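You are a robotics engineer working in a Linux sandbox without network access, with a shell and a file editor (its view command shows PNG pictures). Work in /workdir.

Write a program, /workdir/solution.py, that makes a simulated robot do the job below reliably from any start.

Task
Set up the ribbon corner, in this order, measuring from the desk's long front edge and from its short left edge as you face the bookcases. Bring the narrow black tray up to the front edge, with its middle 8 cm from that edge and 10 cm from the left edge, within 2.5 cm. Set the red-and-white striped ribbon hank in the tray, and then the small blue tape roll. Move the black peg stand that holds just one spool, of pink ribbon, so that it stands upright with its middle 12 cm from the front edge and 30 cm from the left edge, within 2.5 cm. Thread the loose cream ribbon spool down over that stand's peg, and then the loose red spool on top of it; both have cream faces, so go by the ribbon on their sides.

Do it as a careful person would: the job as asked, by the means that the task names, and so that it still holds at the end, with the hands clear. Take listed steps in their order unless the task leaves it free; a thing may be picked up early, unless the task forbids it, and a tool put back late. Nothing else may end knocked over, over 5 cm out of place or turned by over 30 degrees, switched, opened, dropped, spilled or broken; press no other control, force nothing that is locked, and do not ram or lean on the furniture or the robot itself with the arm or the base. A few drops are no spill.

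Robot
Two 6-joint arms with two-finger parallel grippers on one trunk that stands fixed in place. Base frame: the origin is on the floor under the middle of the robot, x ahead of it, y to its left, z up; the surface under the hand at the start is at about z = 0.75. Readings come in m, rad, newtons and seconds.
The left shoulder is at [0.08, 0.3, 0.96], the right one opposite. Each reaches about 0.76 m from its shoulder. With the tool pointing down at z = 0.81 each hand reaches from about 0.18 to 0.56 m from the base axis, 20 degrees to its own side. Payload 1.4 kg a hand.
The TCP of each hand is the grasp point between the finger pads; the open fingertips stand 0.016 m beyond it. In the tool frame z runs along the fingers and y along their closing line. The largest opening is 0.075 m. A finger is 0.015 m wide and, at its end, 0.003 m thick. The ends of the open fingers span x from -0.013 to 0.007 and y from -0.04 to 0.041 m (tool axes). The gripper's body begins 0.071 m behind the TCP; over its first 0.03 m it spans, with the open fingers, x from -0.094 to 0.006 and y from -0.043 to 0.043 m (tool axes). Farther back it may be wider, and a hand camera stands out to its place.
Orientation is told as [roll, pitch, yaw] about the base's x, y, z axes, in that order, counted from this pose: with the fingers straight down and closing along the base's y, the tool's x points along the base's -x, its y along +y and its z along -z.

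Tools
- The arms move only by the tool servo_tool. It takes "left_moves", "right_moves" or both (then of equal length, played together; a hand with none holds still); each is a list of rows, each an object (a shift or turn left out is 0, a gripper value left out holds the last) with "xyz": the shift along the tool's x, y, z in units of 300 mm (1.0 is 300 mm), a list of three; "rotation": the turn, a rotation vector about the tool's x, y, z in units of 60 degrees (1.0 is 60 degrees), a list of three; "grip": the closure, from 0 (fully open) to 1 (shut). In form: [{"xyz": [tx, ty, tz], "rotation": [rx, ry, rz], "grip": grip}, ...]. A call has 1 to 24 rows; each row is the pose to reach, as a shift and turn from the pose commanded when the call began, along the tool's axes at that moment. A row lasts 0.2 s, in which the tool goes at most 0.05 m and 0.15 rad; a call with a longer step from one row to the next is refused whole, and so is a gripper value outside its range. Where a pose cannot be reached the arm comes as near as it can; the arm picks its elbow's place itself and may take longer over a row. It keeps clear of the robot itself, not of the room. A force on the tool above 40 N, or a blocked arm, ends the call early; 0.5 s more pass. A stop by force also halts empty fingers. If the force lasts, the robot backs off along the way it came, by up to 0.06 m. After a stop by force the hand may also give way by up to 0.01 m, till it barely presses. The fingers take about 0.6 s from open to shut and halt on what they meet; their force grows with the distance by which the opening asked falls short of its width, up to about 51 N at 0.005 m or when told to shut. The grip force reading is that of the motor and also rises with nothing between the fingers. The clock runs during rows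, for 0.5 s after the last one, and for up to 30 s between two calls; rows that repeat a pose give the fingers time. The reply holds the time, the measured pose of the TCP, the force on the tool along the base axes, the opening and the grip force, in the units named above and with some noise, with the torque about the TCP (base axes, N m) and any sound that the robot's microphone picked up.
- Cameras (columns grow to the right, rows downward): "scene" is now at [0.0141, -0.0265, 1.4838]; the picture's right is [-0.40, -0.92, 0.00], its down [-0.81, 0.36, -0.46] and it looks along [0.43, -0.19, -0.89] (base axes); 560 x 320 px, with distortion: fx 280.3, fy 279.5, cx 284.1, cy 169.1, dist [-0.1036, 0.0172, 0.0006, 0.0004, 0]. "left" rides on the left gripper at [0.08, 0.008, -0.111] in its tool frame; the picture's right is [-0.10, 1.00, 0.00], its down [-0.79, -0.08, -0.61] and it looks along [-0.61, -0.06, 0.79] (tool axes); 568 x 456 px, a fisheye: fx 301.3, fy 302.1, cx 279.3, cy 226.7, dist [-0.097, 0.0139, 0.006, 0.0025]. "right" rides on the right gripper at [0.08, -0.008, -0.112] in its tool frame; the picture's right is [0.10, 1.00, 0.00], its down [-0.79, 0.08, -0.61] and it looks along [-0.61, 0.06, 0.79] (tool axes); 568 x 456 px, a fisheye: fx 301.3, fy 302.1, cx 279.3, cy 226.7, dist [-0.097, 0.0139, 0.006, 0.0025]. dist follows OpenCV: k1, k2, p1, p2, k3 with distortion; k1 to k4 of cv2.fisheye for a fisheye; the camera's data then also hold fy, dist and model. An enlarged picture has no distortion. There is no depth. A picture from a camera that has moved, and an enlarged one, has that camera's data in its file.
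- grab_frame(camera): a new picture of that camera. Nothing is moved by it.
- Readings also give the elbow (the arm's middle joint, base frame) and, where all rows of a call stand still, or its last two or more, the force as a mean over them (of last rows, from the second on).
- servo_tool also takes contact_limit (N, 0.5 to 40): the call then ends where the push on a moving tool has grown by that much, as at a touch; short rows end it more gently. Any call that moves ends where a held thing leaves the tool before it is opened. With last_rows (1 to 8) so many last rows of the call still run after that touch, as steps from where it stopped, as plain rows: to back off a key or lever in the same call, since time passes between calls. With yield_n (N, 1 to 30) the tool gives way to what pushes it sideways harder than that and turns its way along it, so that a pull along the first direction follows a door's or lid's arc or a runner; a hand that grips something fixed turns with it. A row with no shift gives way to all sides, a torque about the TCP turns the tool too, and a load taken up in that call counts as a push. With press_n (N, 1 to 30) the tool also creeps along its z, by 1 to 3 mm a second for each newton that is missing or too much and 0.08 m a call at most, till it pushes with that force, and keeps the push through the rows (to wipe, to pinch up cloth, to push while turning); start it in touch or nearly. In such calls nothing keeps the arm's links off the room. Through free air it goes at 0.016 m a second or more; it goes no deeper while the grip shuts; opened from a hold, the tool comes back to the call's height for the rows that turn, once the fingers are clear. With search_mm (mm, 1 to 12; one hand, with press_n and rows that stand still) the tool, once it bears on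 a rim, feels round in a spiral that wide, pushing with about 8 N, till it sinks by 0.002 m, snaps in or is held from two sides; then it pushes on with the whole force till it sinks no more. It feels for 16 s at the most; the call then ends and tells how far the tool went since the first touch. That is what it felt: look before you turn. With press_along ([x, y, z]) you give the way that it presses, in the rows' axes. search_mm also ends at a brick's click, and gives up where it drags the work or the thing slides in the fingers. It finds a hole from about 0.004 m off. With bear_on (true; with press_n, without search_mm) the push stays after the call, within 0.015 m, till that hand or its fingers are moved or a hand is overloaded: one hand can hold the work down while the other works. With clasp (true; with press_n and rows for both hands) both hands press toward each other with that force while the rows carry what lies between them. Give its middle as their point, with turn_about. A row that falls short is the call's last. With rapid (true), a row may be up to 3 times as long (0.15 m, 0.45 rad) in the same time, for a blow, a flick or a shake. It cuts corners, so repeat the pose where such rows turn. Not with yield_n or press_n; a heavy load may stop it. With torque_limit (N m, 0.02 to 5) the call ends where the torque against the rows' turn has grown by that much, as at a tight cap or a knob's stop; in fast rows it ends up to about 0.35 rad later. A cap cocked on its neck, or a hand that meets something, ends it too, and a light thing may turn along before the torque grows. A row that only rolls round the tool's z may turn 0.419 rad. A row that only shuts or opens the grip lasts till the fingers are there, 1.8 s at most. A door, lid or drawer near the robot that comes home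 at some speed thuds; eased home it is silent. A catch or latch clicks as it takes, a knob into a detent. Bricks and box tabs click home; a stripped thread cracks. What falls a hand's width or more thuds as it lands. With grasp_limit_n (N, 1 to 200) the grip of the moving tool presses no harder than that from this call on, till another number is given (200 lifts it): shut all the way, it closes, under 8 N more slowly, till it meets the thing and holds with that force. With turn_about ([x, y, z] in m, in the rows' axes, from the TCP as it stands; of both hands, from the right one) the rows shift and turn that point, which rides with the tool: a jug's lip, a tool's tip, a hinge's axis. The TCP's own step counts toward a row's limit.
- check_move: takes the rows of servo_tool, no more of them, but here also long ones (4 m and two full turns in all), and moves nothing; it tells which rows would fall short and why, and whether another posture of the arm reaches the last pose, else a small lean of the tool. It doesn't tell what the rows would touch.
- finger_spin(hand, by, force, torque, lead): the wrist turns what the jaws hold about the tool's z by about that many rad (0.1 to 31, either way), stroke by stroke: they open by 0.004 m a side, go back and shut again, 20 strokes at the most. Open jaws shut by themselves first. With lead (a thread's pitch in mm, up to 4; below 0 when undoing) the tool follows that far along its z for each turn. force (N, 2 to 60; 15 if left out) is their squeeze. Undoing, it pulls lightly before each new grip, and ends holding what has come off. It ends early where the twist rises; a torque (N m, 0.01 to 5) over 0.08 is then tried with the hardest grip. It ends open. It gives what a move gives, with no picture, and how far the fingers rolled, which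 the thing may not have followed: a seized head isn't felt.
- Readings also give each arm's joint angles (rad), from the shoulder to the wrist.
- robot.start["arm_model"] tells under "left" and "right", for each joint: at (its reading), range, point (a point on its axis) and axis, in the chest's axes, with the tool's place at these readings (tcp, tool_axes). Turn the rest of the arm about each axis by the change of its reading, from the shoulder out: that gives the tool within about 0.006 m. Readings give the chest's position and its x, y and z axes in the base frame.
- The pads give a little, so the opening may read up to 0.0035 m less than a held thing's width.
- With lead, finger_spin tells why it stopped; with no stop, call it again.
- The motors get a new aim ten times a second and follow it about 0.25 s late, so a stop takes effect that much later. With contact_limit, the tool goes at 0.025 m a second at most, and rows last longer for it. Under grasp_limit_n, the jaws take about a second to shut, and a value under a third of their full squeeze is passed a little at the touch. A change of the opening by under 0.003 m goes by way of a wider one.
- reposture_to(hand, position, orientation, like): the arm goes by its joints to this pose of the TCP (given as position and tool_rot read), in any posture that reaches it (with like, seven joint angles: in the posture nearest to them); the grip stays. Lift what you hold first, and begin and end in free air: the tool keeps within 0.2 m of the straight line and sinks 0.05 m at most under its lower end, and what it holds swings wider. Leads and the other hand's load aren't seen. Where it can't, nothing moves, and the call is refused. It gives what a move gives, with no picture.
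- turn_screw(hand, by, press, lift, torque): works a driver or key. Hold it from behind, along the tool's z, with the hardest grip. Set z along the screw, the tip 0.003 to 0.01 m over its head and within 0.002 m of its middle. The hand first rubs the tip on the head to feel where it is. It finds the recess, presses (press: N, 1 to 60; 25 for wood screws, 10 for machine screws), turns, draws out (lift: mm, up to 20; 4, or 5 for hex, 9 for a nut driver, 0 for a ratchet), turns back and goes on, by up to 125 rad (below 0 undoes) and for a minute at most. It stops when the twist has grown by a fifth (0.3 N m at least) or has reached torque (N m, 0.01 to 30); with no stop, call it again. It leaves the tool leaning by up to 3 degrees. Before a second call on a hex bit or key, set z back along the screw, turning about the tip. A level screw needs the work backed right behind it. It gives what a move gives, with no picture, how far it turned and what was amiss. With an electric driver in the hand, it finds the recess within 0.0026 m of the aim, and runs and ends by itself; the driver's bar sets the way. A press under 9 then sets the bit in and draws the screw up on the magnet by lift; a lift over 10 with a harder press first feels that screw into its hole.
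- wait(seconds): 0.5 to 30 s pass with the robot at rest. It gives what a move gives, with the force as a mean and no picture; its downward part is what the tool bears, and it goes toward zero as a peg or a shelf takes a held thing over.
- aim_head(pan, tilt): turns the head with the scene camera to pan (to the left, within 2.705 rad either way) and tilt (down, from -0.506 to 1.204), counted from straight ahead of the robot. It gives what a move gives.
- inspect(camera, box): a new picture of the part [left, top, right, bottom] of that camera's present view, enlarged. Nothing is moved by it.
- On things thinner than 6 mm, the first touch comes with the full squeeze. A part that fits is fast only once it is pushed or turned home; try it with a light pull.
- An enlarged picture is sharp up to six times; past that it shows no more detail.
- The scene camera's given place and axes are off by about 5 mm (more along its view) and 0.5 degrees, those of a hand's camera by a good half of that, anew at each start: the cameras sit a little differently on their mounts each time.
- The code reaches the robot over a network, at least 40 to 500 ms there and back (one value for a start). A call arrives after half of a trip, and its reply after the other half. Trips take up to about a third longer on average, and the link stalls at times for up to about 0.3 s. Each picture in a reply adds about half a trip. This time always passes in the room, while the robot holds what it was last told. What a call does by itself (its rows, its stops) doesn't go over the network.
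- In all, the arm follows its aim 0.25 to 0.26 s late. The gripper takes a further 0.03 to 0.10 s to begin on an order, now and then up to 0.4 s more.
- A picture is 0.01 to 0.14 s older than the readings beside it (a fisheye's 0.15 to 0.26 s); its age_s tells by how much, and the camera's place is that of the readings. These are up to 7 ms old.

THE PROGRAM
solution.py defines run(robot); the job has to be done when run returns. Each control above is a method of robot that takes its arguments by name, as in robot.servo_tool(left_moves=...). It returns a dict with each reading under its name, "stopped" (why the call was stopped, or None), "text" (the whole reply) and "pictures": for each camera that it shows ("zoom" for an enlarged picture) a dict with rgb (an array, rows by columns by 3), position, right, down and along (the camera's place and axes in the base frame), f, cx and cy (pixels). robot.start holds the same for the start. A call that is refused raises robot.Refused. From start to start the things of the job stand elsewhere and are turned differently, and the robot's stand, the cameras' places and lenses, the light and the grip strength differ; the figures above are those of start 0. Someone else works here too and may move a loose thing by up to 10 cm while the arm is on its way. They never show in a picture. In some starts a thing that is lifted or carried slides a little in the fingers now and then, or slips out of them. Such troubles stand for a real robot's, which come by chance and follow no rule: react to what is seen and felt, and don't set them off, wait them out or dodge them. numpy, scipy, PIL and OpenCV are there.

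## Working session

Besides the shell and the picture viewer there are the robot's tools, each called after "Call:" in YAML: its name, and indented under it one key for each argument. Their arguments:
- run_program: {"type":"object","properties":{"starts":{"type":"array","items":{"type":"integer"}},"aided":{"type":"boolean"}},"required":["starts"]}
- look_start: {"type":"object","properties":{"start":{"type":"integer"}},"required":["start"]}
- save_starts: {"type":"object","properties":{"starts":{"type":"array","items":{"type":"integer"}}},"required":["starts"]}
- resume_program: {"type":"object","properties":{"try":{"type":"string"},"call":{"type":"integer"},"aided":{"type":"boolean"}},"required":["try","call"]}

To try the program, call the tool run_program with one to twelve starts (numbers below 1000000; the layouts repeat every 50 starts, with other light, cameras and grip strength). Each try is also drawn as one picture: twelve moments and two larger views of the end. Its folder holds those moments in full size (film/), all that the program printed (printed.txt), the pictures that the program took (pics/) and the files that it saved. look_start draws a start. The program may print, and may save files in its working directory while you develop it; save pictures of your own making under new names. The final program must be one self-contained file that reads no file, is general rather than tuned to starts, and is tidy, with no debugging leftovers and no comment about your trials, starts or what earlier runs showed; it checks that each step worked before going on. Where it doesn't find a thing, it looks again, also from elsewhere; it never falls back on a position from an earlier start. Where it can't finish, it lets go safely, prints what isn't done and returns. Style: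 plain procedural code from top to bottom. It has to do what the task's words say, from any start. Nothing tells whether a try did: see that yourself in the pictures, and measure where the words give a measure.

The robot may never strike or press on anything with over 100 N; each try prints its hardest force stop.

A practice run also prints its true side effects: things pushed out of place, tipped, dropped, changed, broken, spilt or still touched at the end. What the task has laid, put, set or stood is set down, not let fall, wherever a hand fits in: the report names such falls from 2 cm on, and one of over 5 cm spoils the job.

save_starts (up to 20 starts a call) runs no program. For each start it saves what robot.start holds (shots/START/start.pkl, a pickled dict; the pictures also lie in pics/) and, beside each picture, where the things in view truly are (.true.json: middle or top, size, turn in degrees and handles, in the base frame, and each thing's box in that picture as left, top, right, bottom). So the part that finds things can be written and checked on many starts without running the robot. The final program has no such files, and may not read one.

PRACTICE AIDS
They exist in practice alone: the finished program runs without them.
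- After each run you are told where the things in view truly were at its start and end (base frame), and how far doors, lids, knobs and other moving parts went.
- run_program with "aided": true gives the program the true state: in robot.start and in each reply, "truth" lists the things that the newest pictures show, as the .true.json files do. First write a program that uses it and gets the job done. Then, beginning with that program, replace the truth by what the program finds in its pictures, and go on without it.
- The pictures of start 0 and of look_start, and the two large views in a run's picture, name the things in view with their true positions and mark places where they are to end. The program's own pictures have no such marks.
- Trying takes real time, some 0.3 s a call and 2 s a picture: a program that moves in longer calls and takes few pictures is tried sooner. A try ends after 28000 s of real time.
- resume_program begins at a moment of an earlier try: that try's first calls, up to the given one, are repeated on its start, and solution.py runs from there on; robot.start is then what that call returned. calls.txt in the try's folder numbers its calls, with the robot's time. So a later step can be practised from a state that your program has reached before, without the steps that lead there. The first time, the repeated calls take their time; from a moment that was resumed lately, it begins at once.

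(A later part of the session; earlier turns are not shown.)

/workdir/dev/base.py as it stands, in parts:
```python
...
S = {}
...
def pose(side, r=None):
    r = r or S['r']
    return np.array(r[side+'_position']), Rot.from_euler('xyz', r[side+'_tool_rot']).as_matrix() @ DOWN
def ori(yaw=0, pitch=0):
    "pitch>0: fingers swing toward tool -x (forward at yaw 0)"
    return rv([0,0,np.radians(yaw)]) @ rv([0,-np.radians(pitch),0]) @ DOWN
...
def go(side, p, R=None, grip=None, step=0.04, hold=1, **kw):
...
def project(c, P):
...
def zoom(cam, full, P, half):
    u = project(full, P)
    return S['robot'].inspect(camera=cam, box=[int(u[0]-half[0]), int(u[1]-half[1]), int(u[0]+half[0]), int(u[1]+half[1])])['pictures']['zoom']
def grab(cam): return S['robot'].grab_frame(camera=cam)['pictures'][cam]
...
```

View /workdir/view/a.png

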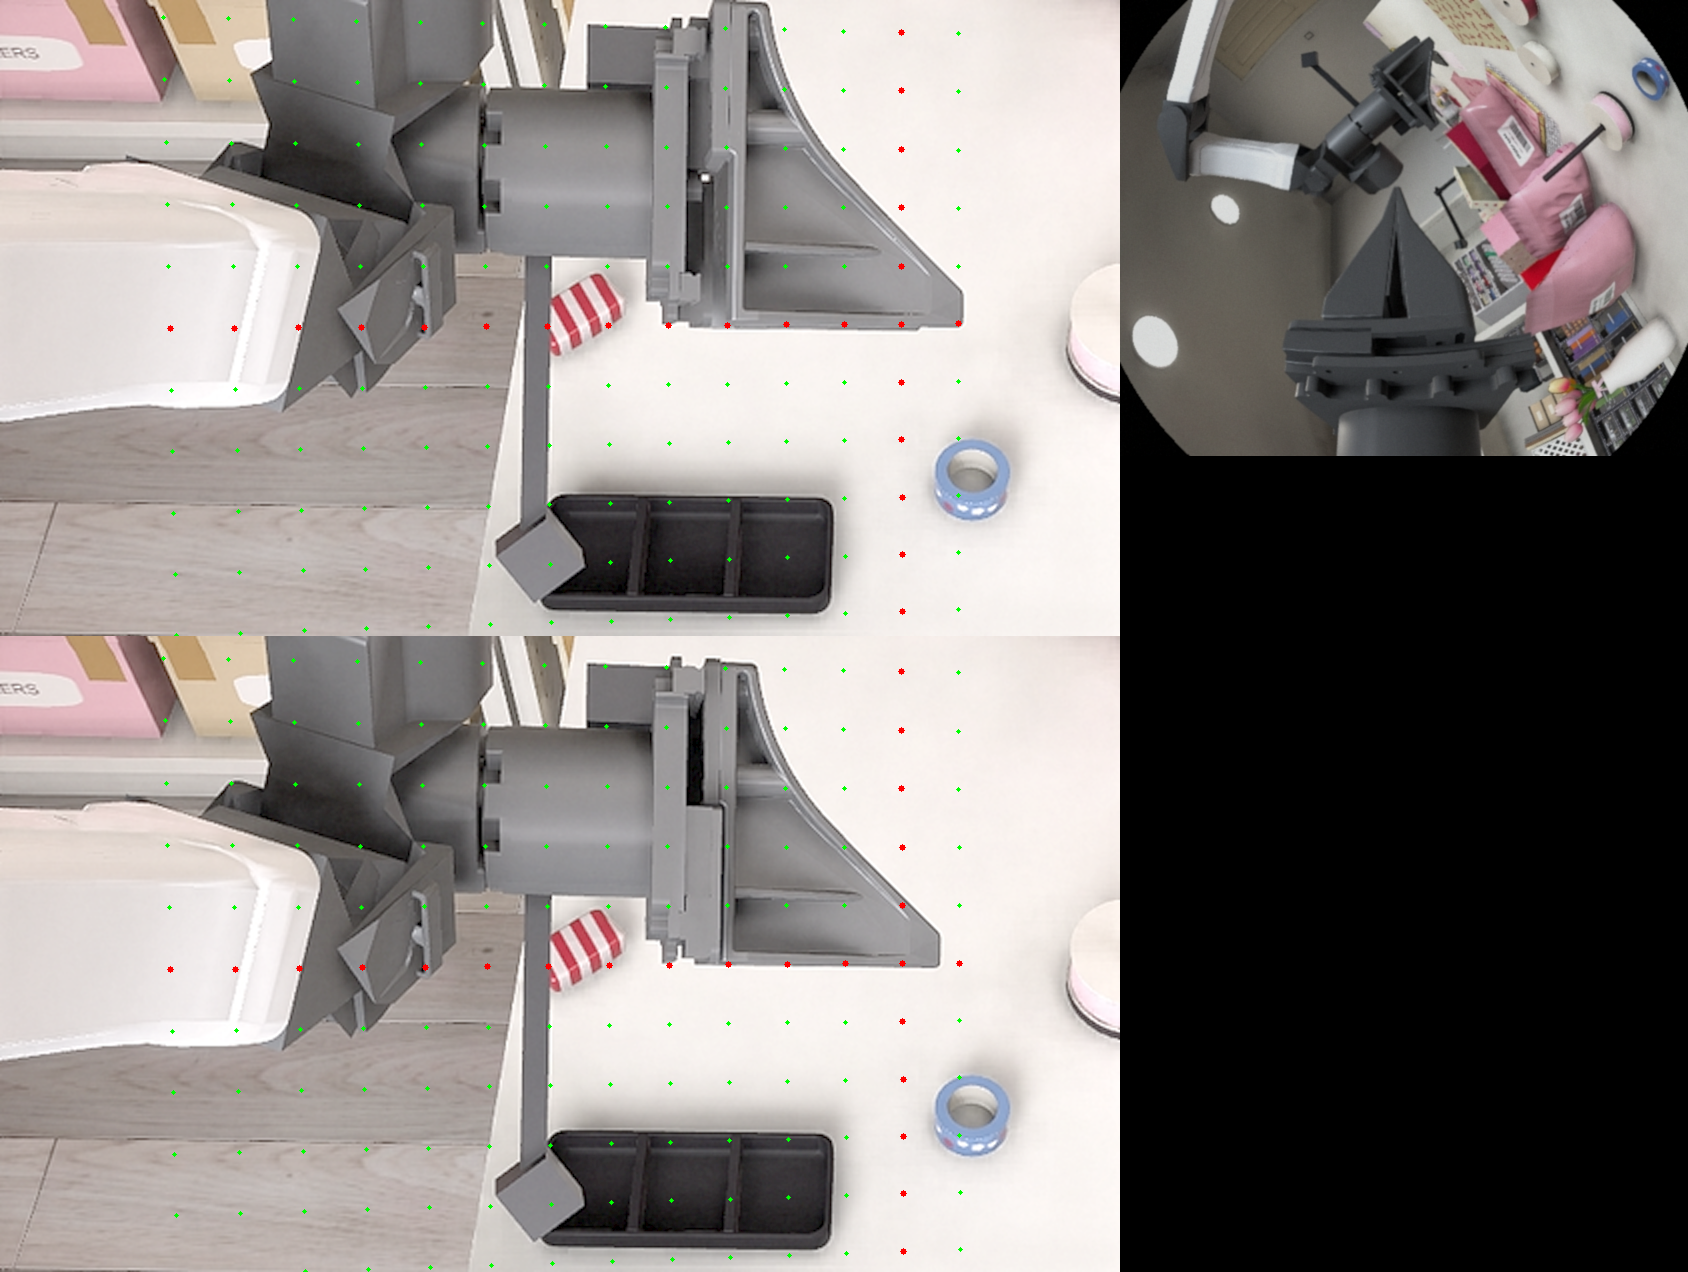

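```bash
cd /workdir; cat > dev/exp2.py <<'E'
def run(robot):
    S['robot']=robot; S['r']=robot.start
    log=[]
    T=robot.start['truth']
    g=lambda n:[np.array(t['centre']) for t in T if t['name']==n and 'centre' in t]
    def shot(side,name,P,half):
        full=grab(side); z=zoom(side,full,P,(half,half))
        log.append((name,side,S['r'],full,z))
    tray,hank,roll=g('ribbon tray')[0],g('striped ribbon hank')[0],g('washi tape roll')[0]
    for name,P,half,views in [('tray',tray,150,[(0,0,[0.05,0,0.04]),(0,40,[0.0,0,0.04]),(-90,0,[0,-0.04,0.04]),(-90,35,[0,0,0.04])]),
                              ('hank',hank,65,[(0,0,[0.03,0,0.03]),(0,40,[0.0,0,0.02]),(-90,0,[0,-0.04,0.03]),(-90,40,[0,0,0.02]),(60,20,[0,0,0.025])]),
                              ('roll',roll,60,[(0,0,[0.03,0,0.03]),(-20,40,[0.0,0,0.02])])]:
        for yaw,pitch,off in views:
            go('left',pose('left')[0]*[1,1,0]+[0,0,0.86])
            go('left',P+off+[0,0,0.06],ori(yaw,pitch)); go('left',P+off,ori(yaw,pitch)); go('left',P+off,ori(yaw,pitch))
            shot('left',name,P,half)
    go('left',pose('left')[0]*[1,1,0]+[0,0,0.9]); go('left',[0.35,0.35,0.9],ori(0,0))
    sp=sorted(g('ribbon spool'),key=lambda p:p[0]+10*(p[2]>0.765))
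    for name,P,half,views in [('red',sp[0],110,[(0,0,[0.0,0,0.05]),(0,35,[0.0,0,0.04]),(-90,-28,[0,0,0.05])]),
                              ('cream',sp[1],110,[(0,0,[-0.0,0,0.05]),(-90,-28,[0,0,0.05])])]:
        for yaw,pitch,off in views:
            go('right',pose('right')[0]*[1,1,0]+[0,0,0.95])
            go('right',P+off+[0,0,0.12],ori(yaw,pitch)); go('right',P+off,ori(yaw,pitch)); go('right',P+off,ori(yaw,pitch))
            shot('right',name,P,half)
    pickle.dump((T,log),open('log.pkl','wb'))
E
cat dev/base.py dev/exp2.py > solution.py
```

```text
(no output)
```

Call:
run_program:
  starts: [19]
  aided: true

```text
start 19: the program crashed; ended at 6 s after 6 calls; force stops 0; side effects: none; picture: runs/006_start19/film.png
truly, at the start (base frame, m): ribbon tray middle [0.393, 0.048, 0.758], turned 0.0 degrees; white packing desk middle [0.705, -0.9, 0.375], turned -90.0 degrees; striped ribbon hank middle [0.43, 0.167, 0.757], turned 14.0 degrees; ribbon tray top [0.393, 0.048, 0.754], turned 0.0 degrees; washi tape roll middle [0.315, 0.01, 0.758], turned -90.0 degrees; tall ribbon stand middle [0.489, -0.03, 0.82], turned 49.0 degrees; ribbon spool middle [0.435, -0.173, 0.762], turned 14.0 degrees; ribbon spool middle [0.315, -0.149, 0.762], turned 180.0 degrees; sheet of tissue paper middle [0.355, -0.39, 0.75], its own corners [[0.255, -0.265, 0.75], [0.255, -0.515, 0.75], [0.455, -0.515, 0.75], [0.455, -0.265, 0.75]], 100% lying open; ribbon spool middle [0.489, -0.03, 0.77], turned 49.0 degrees; flat yellow parcel middle [0.653, -0.428, 0.757], turned -32.0 degrees; flat pink parcel middle [0.658, -0.434, 0.764], turned -31.0 degrees; bubble wrap sheet middle [0.649, -0.445, 0.752], turned -90.0 degrees; small filled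 mailer middle [0.698, -0.427, 0.833], turned -90.0 degrees; crumpled filled mailer middle [0.776, -0.238, 0.85], turned -90.0 degrees
truly, at the end (base frame, m): ribbon tray middle [0.393, 0.048, 0.758], turned 0.0 degrees; white packing desk middle [0.705, -0.9, 0.375], turned -90.0 degrees; striped ribbon hank middle [0.43, 0.167, 0.757], turned 14.0 degrees; ribbon tray top [0.393, 0.048, 0.754], turned 0.0 degrees; washi tape roll middle [0.315, 0.01, 0.758], turned -90.0 degrees; tall ribbon stand middle [0.489, -0.03, 0.82], turned 49.0 degrees; ribbon spool middle [0.435, -0.173, 0.762], turned 14.0 degrees; ribbon spool middle [0.315, -0.149, 0.762], turned 180.0 degrees; ribbon spool middle [0.489, -0.03, 0.77], turned 49.0 degrees; sheet of tissue paper middle [0.355, -0.39, 0.75], its own corners [[0.255, -0.265, 0.75], [0.255, -0.515, 0.75], [0.455, -0.515, 0.75], [0.455, -0.265, 0.75]], 100% lying open; flat yellow parcel middle [0.653, -0.428, 0.757], turned -32.0 degrees; flat pink parcel middle [0.658, -0.434, 0.764], turned -31.0 degrees; bubble wrap sheet middle [0.649, -0.445, 0.752], turned -90.0 degrees; small filled mailer middle [0.698, -0.427, 0.833], turned -90.0 degrees; crumpled filled mailer middle [0.776, -0.238, 0.85], turned -90.0 degrees
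Traceback (most recent call last):
  File "solution.py", line 66, in run
    shot('left',name,P,half)
    ~~~~^^^^^^^^^^^^^^^^^^^^
  File "solution.py", line 57, in shot
    full=grab(side); z=zoom(side,full,P,(half,half))
                       ~~~~^^^^^^^^^^^^^^^^^^^^^^^^^
  File "solution.py", line 47, in zoom
    return S['robot'].inspect(camera=cam, box=[int(u[0]-half[0]), int(u[1]-half[1]), int(u[0]+half[0]), int(u[1]+half[1])])['pictures']['zoom']
           ~~~~~~~~~~~~~~~~~~^^^^^^^^^^^^^^^^^^^^^^^^^^^^^^^^^^^^^^^^^^^^^^^^^^^^^^^^^^^^^^^^^^^^^^^^^^^^^^^^^^^^^^^^^^^^^^
Refused: -55 is not a number from 0 to 456
```

```bash
cd /workdir; cat > dev/v2.py <<'E'
exec(open('dev/base.py').read())
import glob
T,log=pickle.load(open(sorted(glob.glob('runs/*_start19/log.pkl'))[-1],'rb'))
ims=[]
for n,side,r,full,z in log:
    im=z['rgb'][...,::-1]
    im=cv2.resize(im,(480,480),interpolation=cv2.INTER_AREA)
    if n=='tray': im=(255*(im/255.)**0.5).astype(np.uint8)
    ims.append(im); print(n,r[side+'_position'],r[side+'_tool_rot'],r[side+'_joint angles'])
cv2.imwrite('view/a.png',np.vstack([np.hstack(ims[i:i+4]) for i in range(0,16,4)]))
E
python3 dev/v2.py
```

```text
Traceback (most recent call last):
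  File "/workdir/dev/v2.py", line 3, in <module>
    T,log=pickle.load(open(sorted(glob.glob('runs/*_start19/log.pkl'))[-1],'rb'))
                           ~~~~~~~~~~~~~~~~~~~~~~~~~~~~~~~~~~~~~~~~~~~^^^^
IndexError: list index out of range
```

View /workdir/view/a.png

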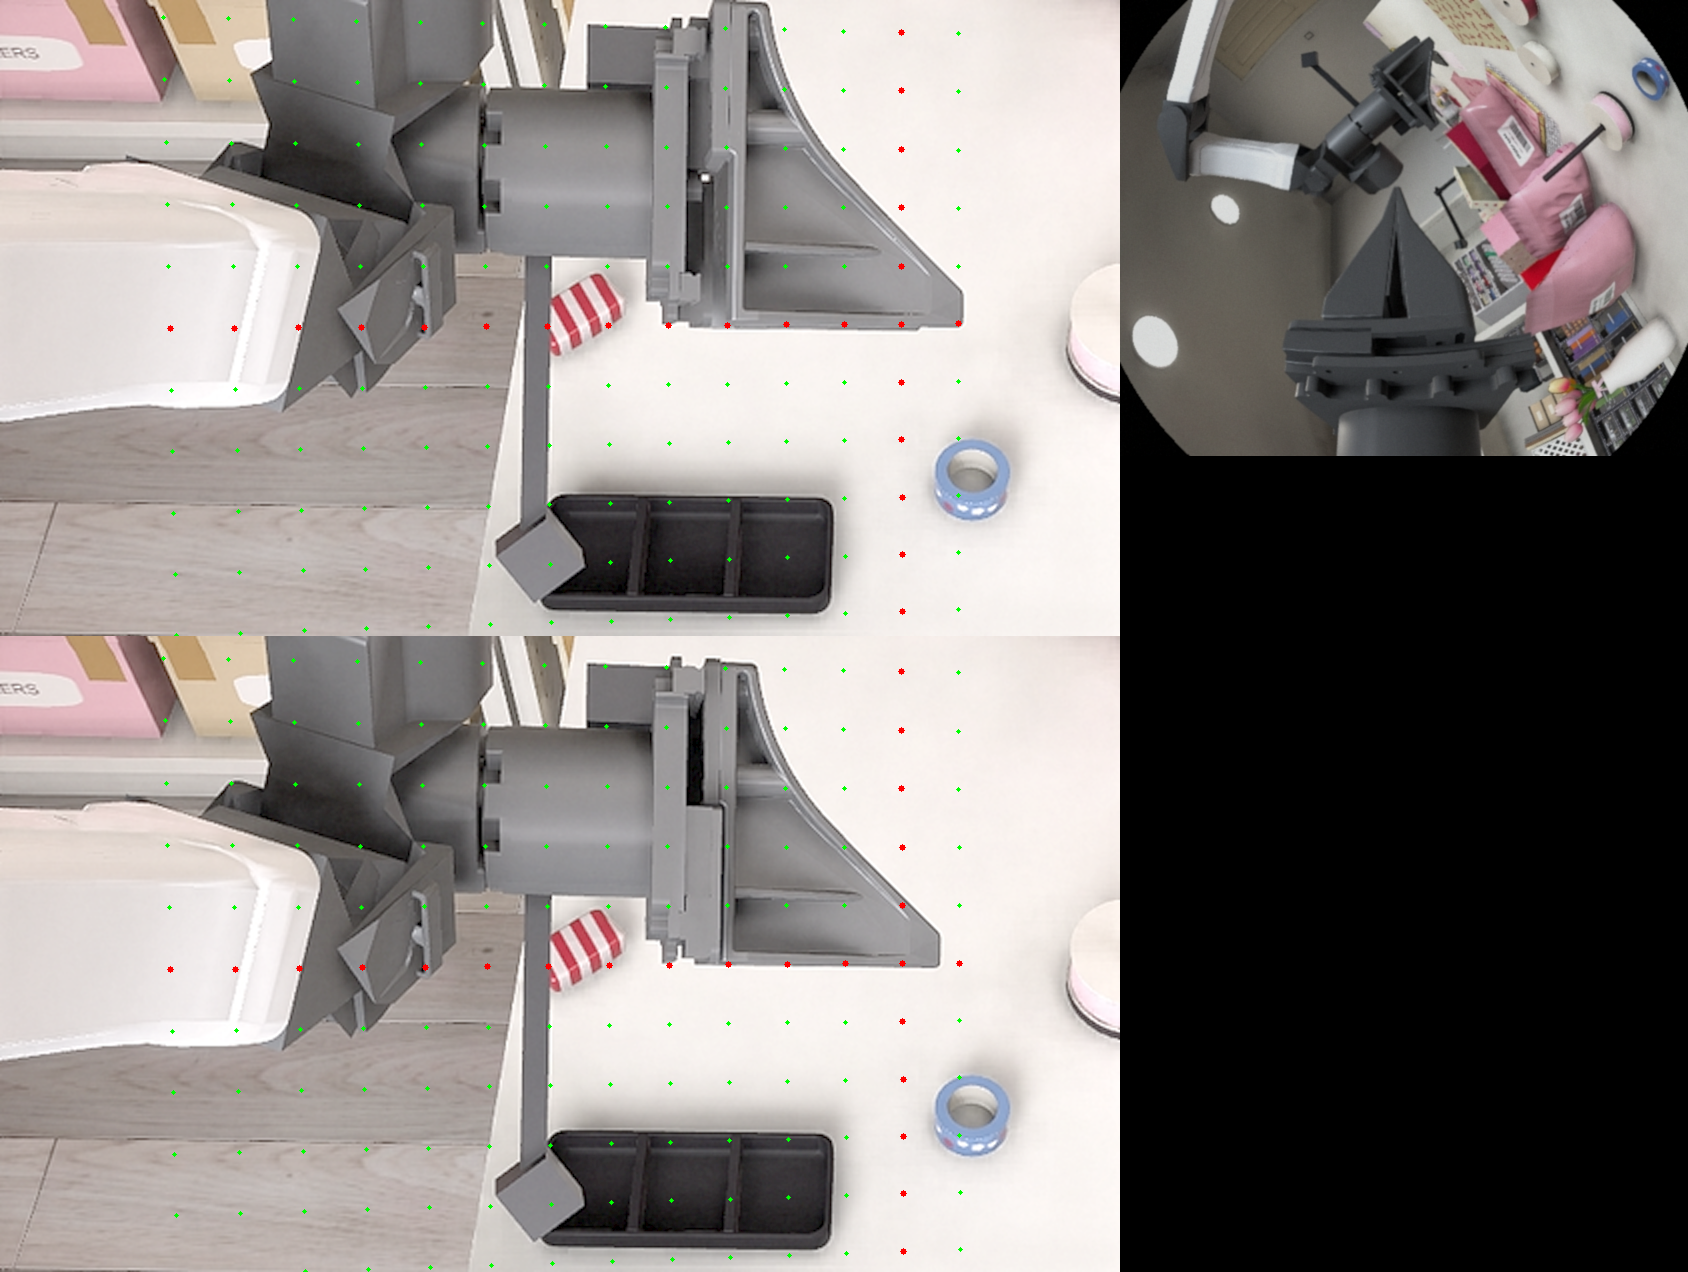

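```bash
cd /workdir; python3 - <<'E'
s=open('dev/base.py').read()
s=s.replace("""    u = project(full, P)
    return S""","""    h, w = full['rgb'].shape[:2]
    u = np.clip(project(full, P), half, [w-half[0], h-half[1]])
    return S""")
open('dev/base.py','w').write(s)
E
cat dev/base.py dev/exp2.py > solution.py
```

```text
(no output)
```

Call:
run_program:
  starts: [19]
  aided: true

```text
start 19: the program ran to its end; ended at 113 s after 98 calls; force stops 0; side effects: none; picture: runs/007_start19/film.png
truly, at the start (base frame, m): ribbon tray middle [0.393, 0.048, 0.758], turned 0.0 degrees; white packing desk middle [0.705, -0.9, 0.375], turned -90.0 degrees; striped ribbon hank middle [0.43, 0.167, 0.757], turned 14.0 degrees; ribbon tray top [0.393, 0.048, 0.754], turned 0.0 degrees; washi tape roll middle [0.315, 0.01, 0.758], turned -90.0 degrees; tall ribbon stand middle [0.489, -0.03, 0.82], turned 49.0 degrees; ribbon spool middle [0.435, -0.173, 0.762], turned 14.0 degrees; ribbon spool middle [0.315, -0.149, 0.762], turned 180.0 degrees; sheet of tissue paper middle [0.355, -0.39, 0.75], its own corners [[0.255, -0.265, 0.75], [0.255, -0.515, 0.75], [0.455, -0.515, 0.75], [0.455, -0.265, 0.75]], 100% lying open; ribbon spool middle [0.489, -0.03, 0.77], turned 49.0 degrees; flat yellow parcel middle [0.653, -0.428, 0.757], turned -32.0 degrees; flat pink parcel middle [0.658, -0.434, 0.764], turned -31.0 degrees; bubble wrap sheet middle [0.649, -0.445, 0.752], turned -90.0 degrees; small filled mailer middle [0.698, -0.427, 0.833], turned -90.0 degrees; crumpled filled mailer middle [0.776, -0.238, 0.85], turned -90.0 degrees
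truly, at the end (base frame, m): ribbon tray middle [0.383, -0.039, 0.758], turned -1.0 degrees; white packing desk middle [0.705, -0.9, 0.375], turned -90.0 degrees; striped ribbon hank middle [0.43, 0.167, 0.757], turned 14.0 degrees; ribbon tray top [0.383, -0.039, 0.754], turned -1.0 degrees; washi tape roll middle [0.315, 0.01, 0.758], turned -90.0 degrees; tall ribbon stand middle [0.489, -0.03, 0.82], turned 49.0 degrees; ribbon spool middle [0.435, -0.173, 0.762], turned 14.0 degrees; ribbon spool middle [0.315, -0.149, 0.762], turned 180.0 degrees; ribbon spool middle [0.489, -0.03, 0.77], turned 49.0 degrees; sheet of tissue paper middle [0.355, -0.39, 0.75], its own corners [[0.255, -0.265, 0.75], [0.255, -0.515, 0.75], [0.455, -0.515, 0.75], [0.455, -0.265, 0.75]], 100% lying open; flat yellow parcel middle [0.653, -0.428, 0.757], turned -32.0 degrees; bubble wrap sheet middle [0.649, -0.445, 0.752], turned -90.0 degrees; crumpled filled mailer middle [0.776, -0.238, 0.85], turned -90.0 degrees; flat pink parcel middle [0.658, -0.434, 0.764], turned -31.0 degrees; small filled mailer middle [0.698, -0.427, 0.833], turned -90.0 degrees
```

```bash
cd /workdir; rm view/a.png; python3 dev/v2.py
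```

```text
tray [0.4413, 0.0489, 0.7951] [0.002, 0.007, 0.002] [0.532, 1.054, 0.0, 0.979, 1.115, 1.569, 0.534]
tray [0.3929, 0.049, 0.7982] [-0.002, -0.7, 0.004] [0.77, 0.483, 0.0, 2.103, 0.01, 2.037, 0.641]
tray [0.3923, 0.0077, 0.7972] [-0.003, 0.005, -1.574] [0.792, 0.946, 0.0, 1.178, 1.025, 1.571, -0.784]
tray [0.3908, 0.0474, 0.7961] [-0.01, -0.613, -1.567] [0.525, 0.565, 0.0, 1.909, 0.335, 1.047, -0.955]
hank [0.46, 0.1682, 0.7859] [0.005, 0.003, 0.004] [0.29, 0.92, 0.0, 1.274, 0.953, 1.574, 0.293]
hank [0.4296, 0.1679, 0.7767] [0.002, -0.7, 0.004] [0.421, 0.45, 0.0, 2.321, -0.284, 1.841, 0.333]
hank [0.43, 0.1278, 0.7852] [-0.005, 0.004, -1.574] [0.529, 0.792, 0.0, 1.513, 0.841, 1.571, -1.044]
hank [0.4309, 0.1675, 0.7771] [0.004, -0.705, -1.573] [0.157, 0.632, 0.0, 1.904, 0.469, 0.878, -1.365]
hank [0.4301, 0.1672, 0.7812] [0.002, -0.351, 1.051] [0.384, 0.651, 0.0, 1.766, 0.675, 1.918, 1.426]
roll [0.3441, 0.0111, 0.7855] [0.003, 0.002, 0.0] [0.723, 0.82, 0.0, 1.459, 0.864, 1.573, 0.723]
roll [0.314, 0.0126, 0.7751] [0.014, -0.693, -0.356] [0.958, 0.45, 0.0, 2.311, -0.211, 1.953, 0.49]
red [0.3137, -0.1508, 0.8103] [-0.005, 0.005, 0.0] [0.466, 0.435, 0.0, 2.009, 0.705, 1.573, 0.466]
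red [0.3181, -0.1477, 0.8237] [0.016, -0.628, -0.011] [0.654, 0.033, 0.0, 2.55, 0.03, 1.929, 0.562]
red [0.3157, -0.1485, 0.8118] [0.003, 0.489, -1.574] [0.134, 0.3, 0.0, 2.428, 0.339, 1.087, 1.728]
cream [0.435, -0.1745, 0.8114] [-0.003, 0.002, 0.002] [0.293, 0.777, 0.0, 1.428, 0.941, 1.574, 0.29]
cream [0.4333, -0.1724, 0.8103] [-0.012, 0.487, -1.578] [0.028, 0.648, 0.0, 1.85, 0.639, 1.084, 1.604]
```

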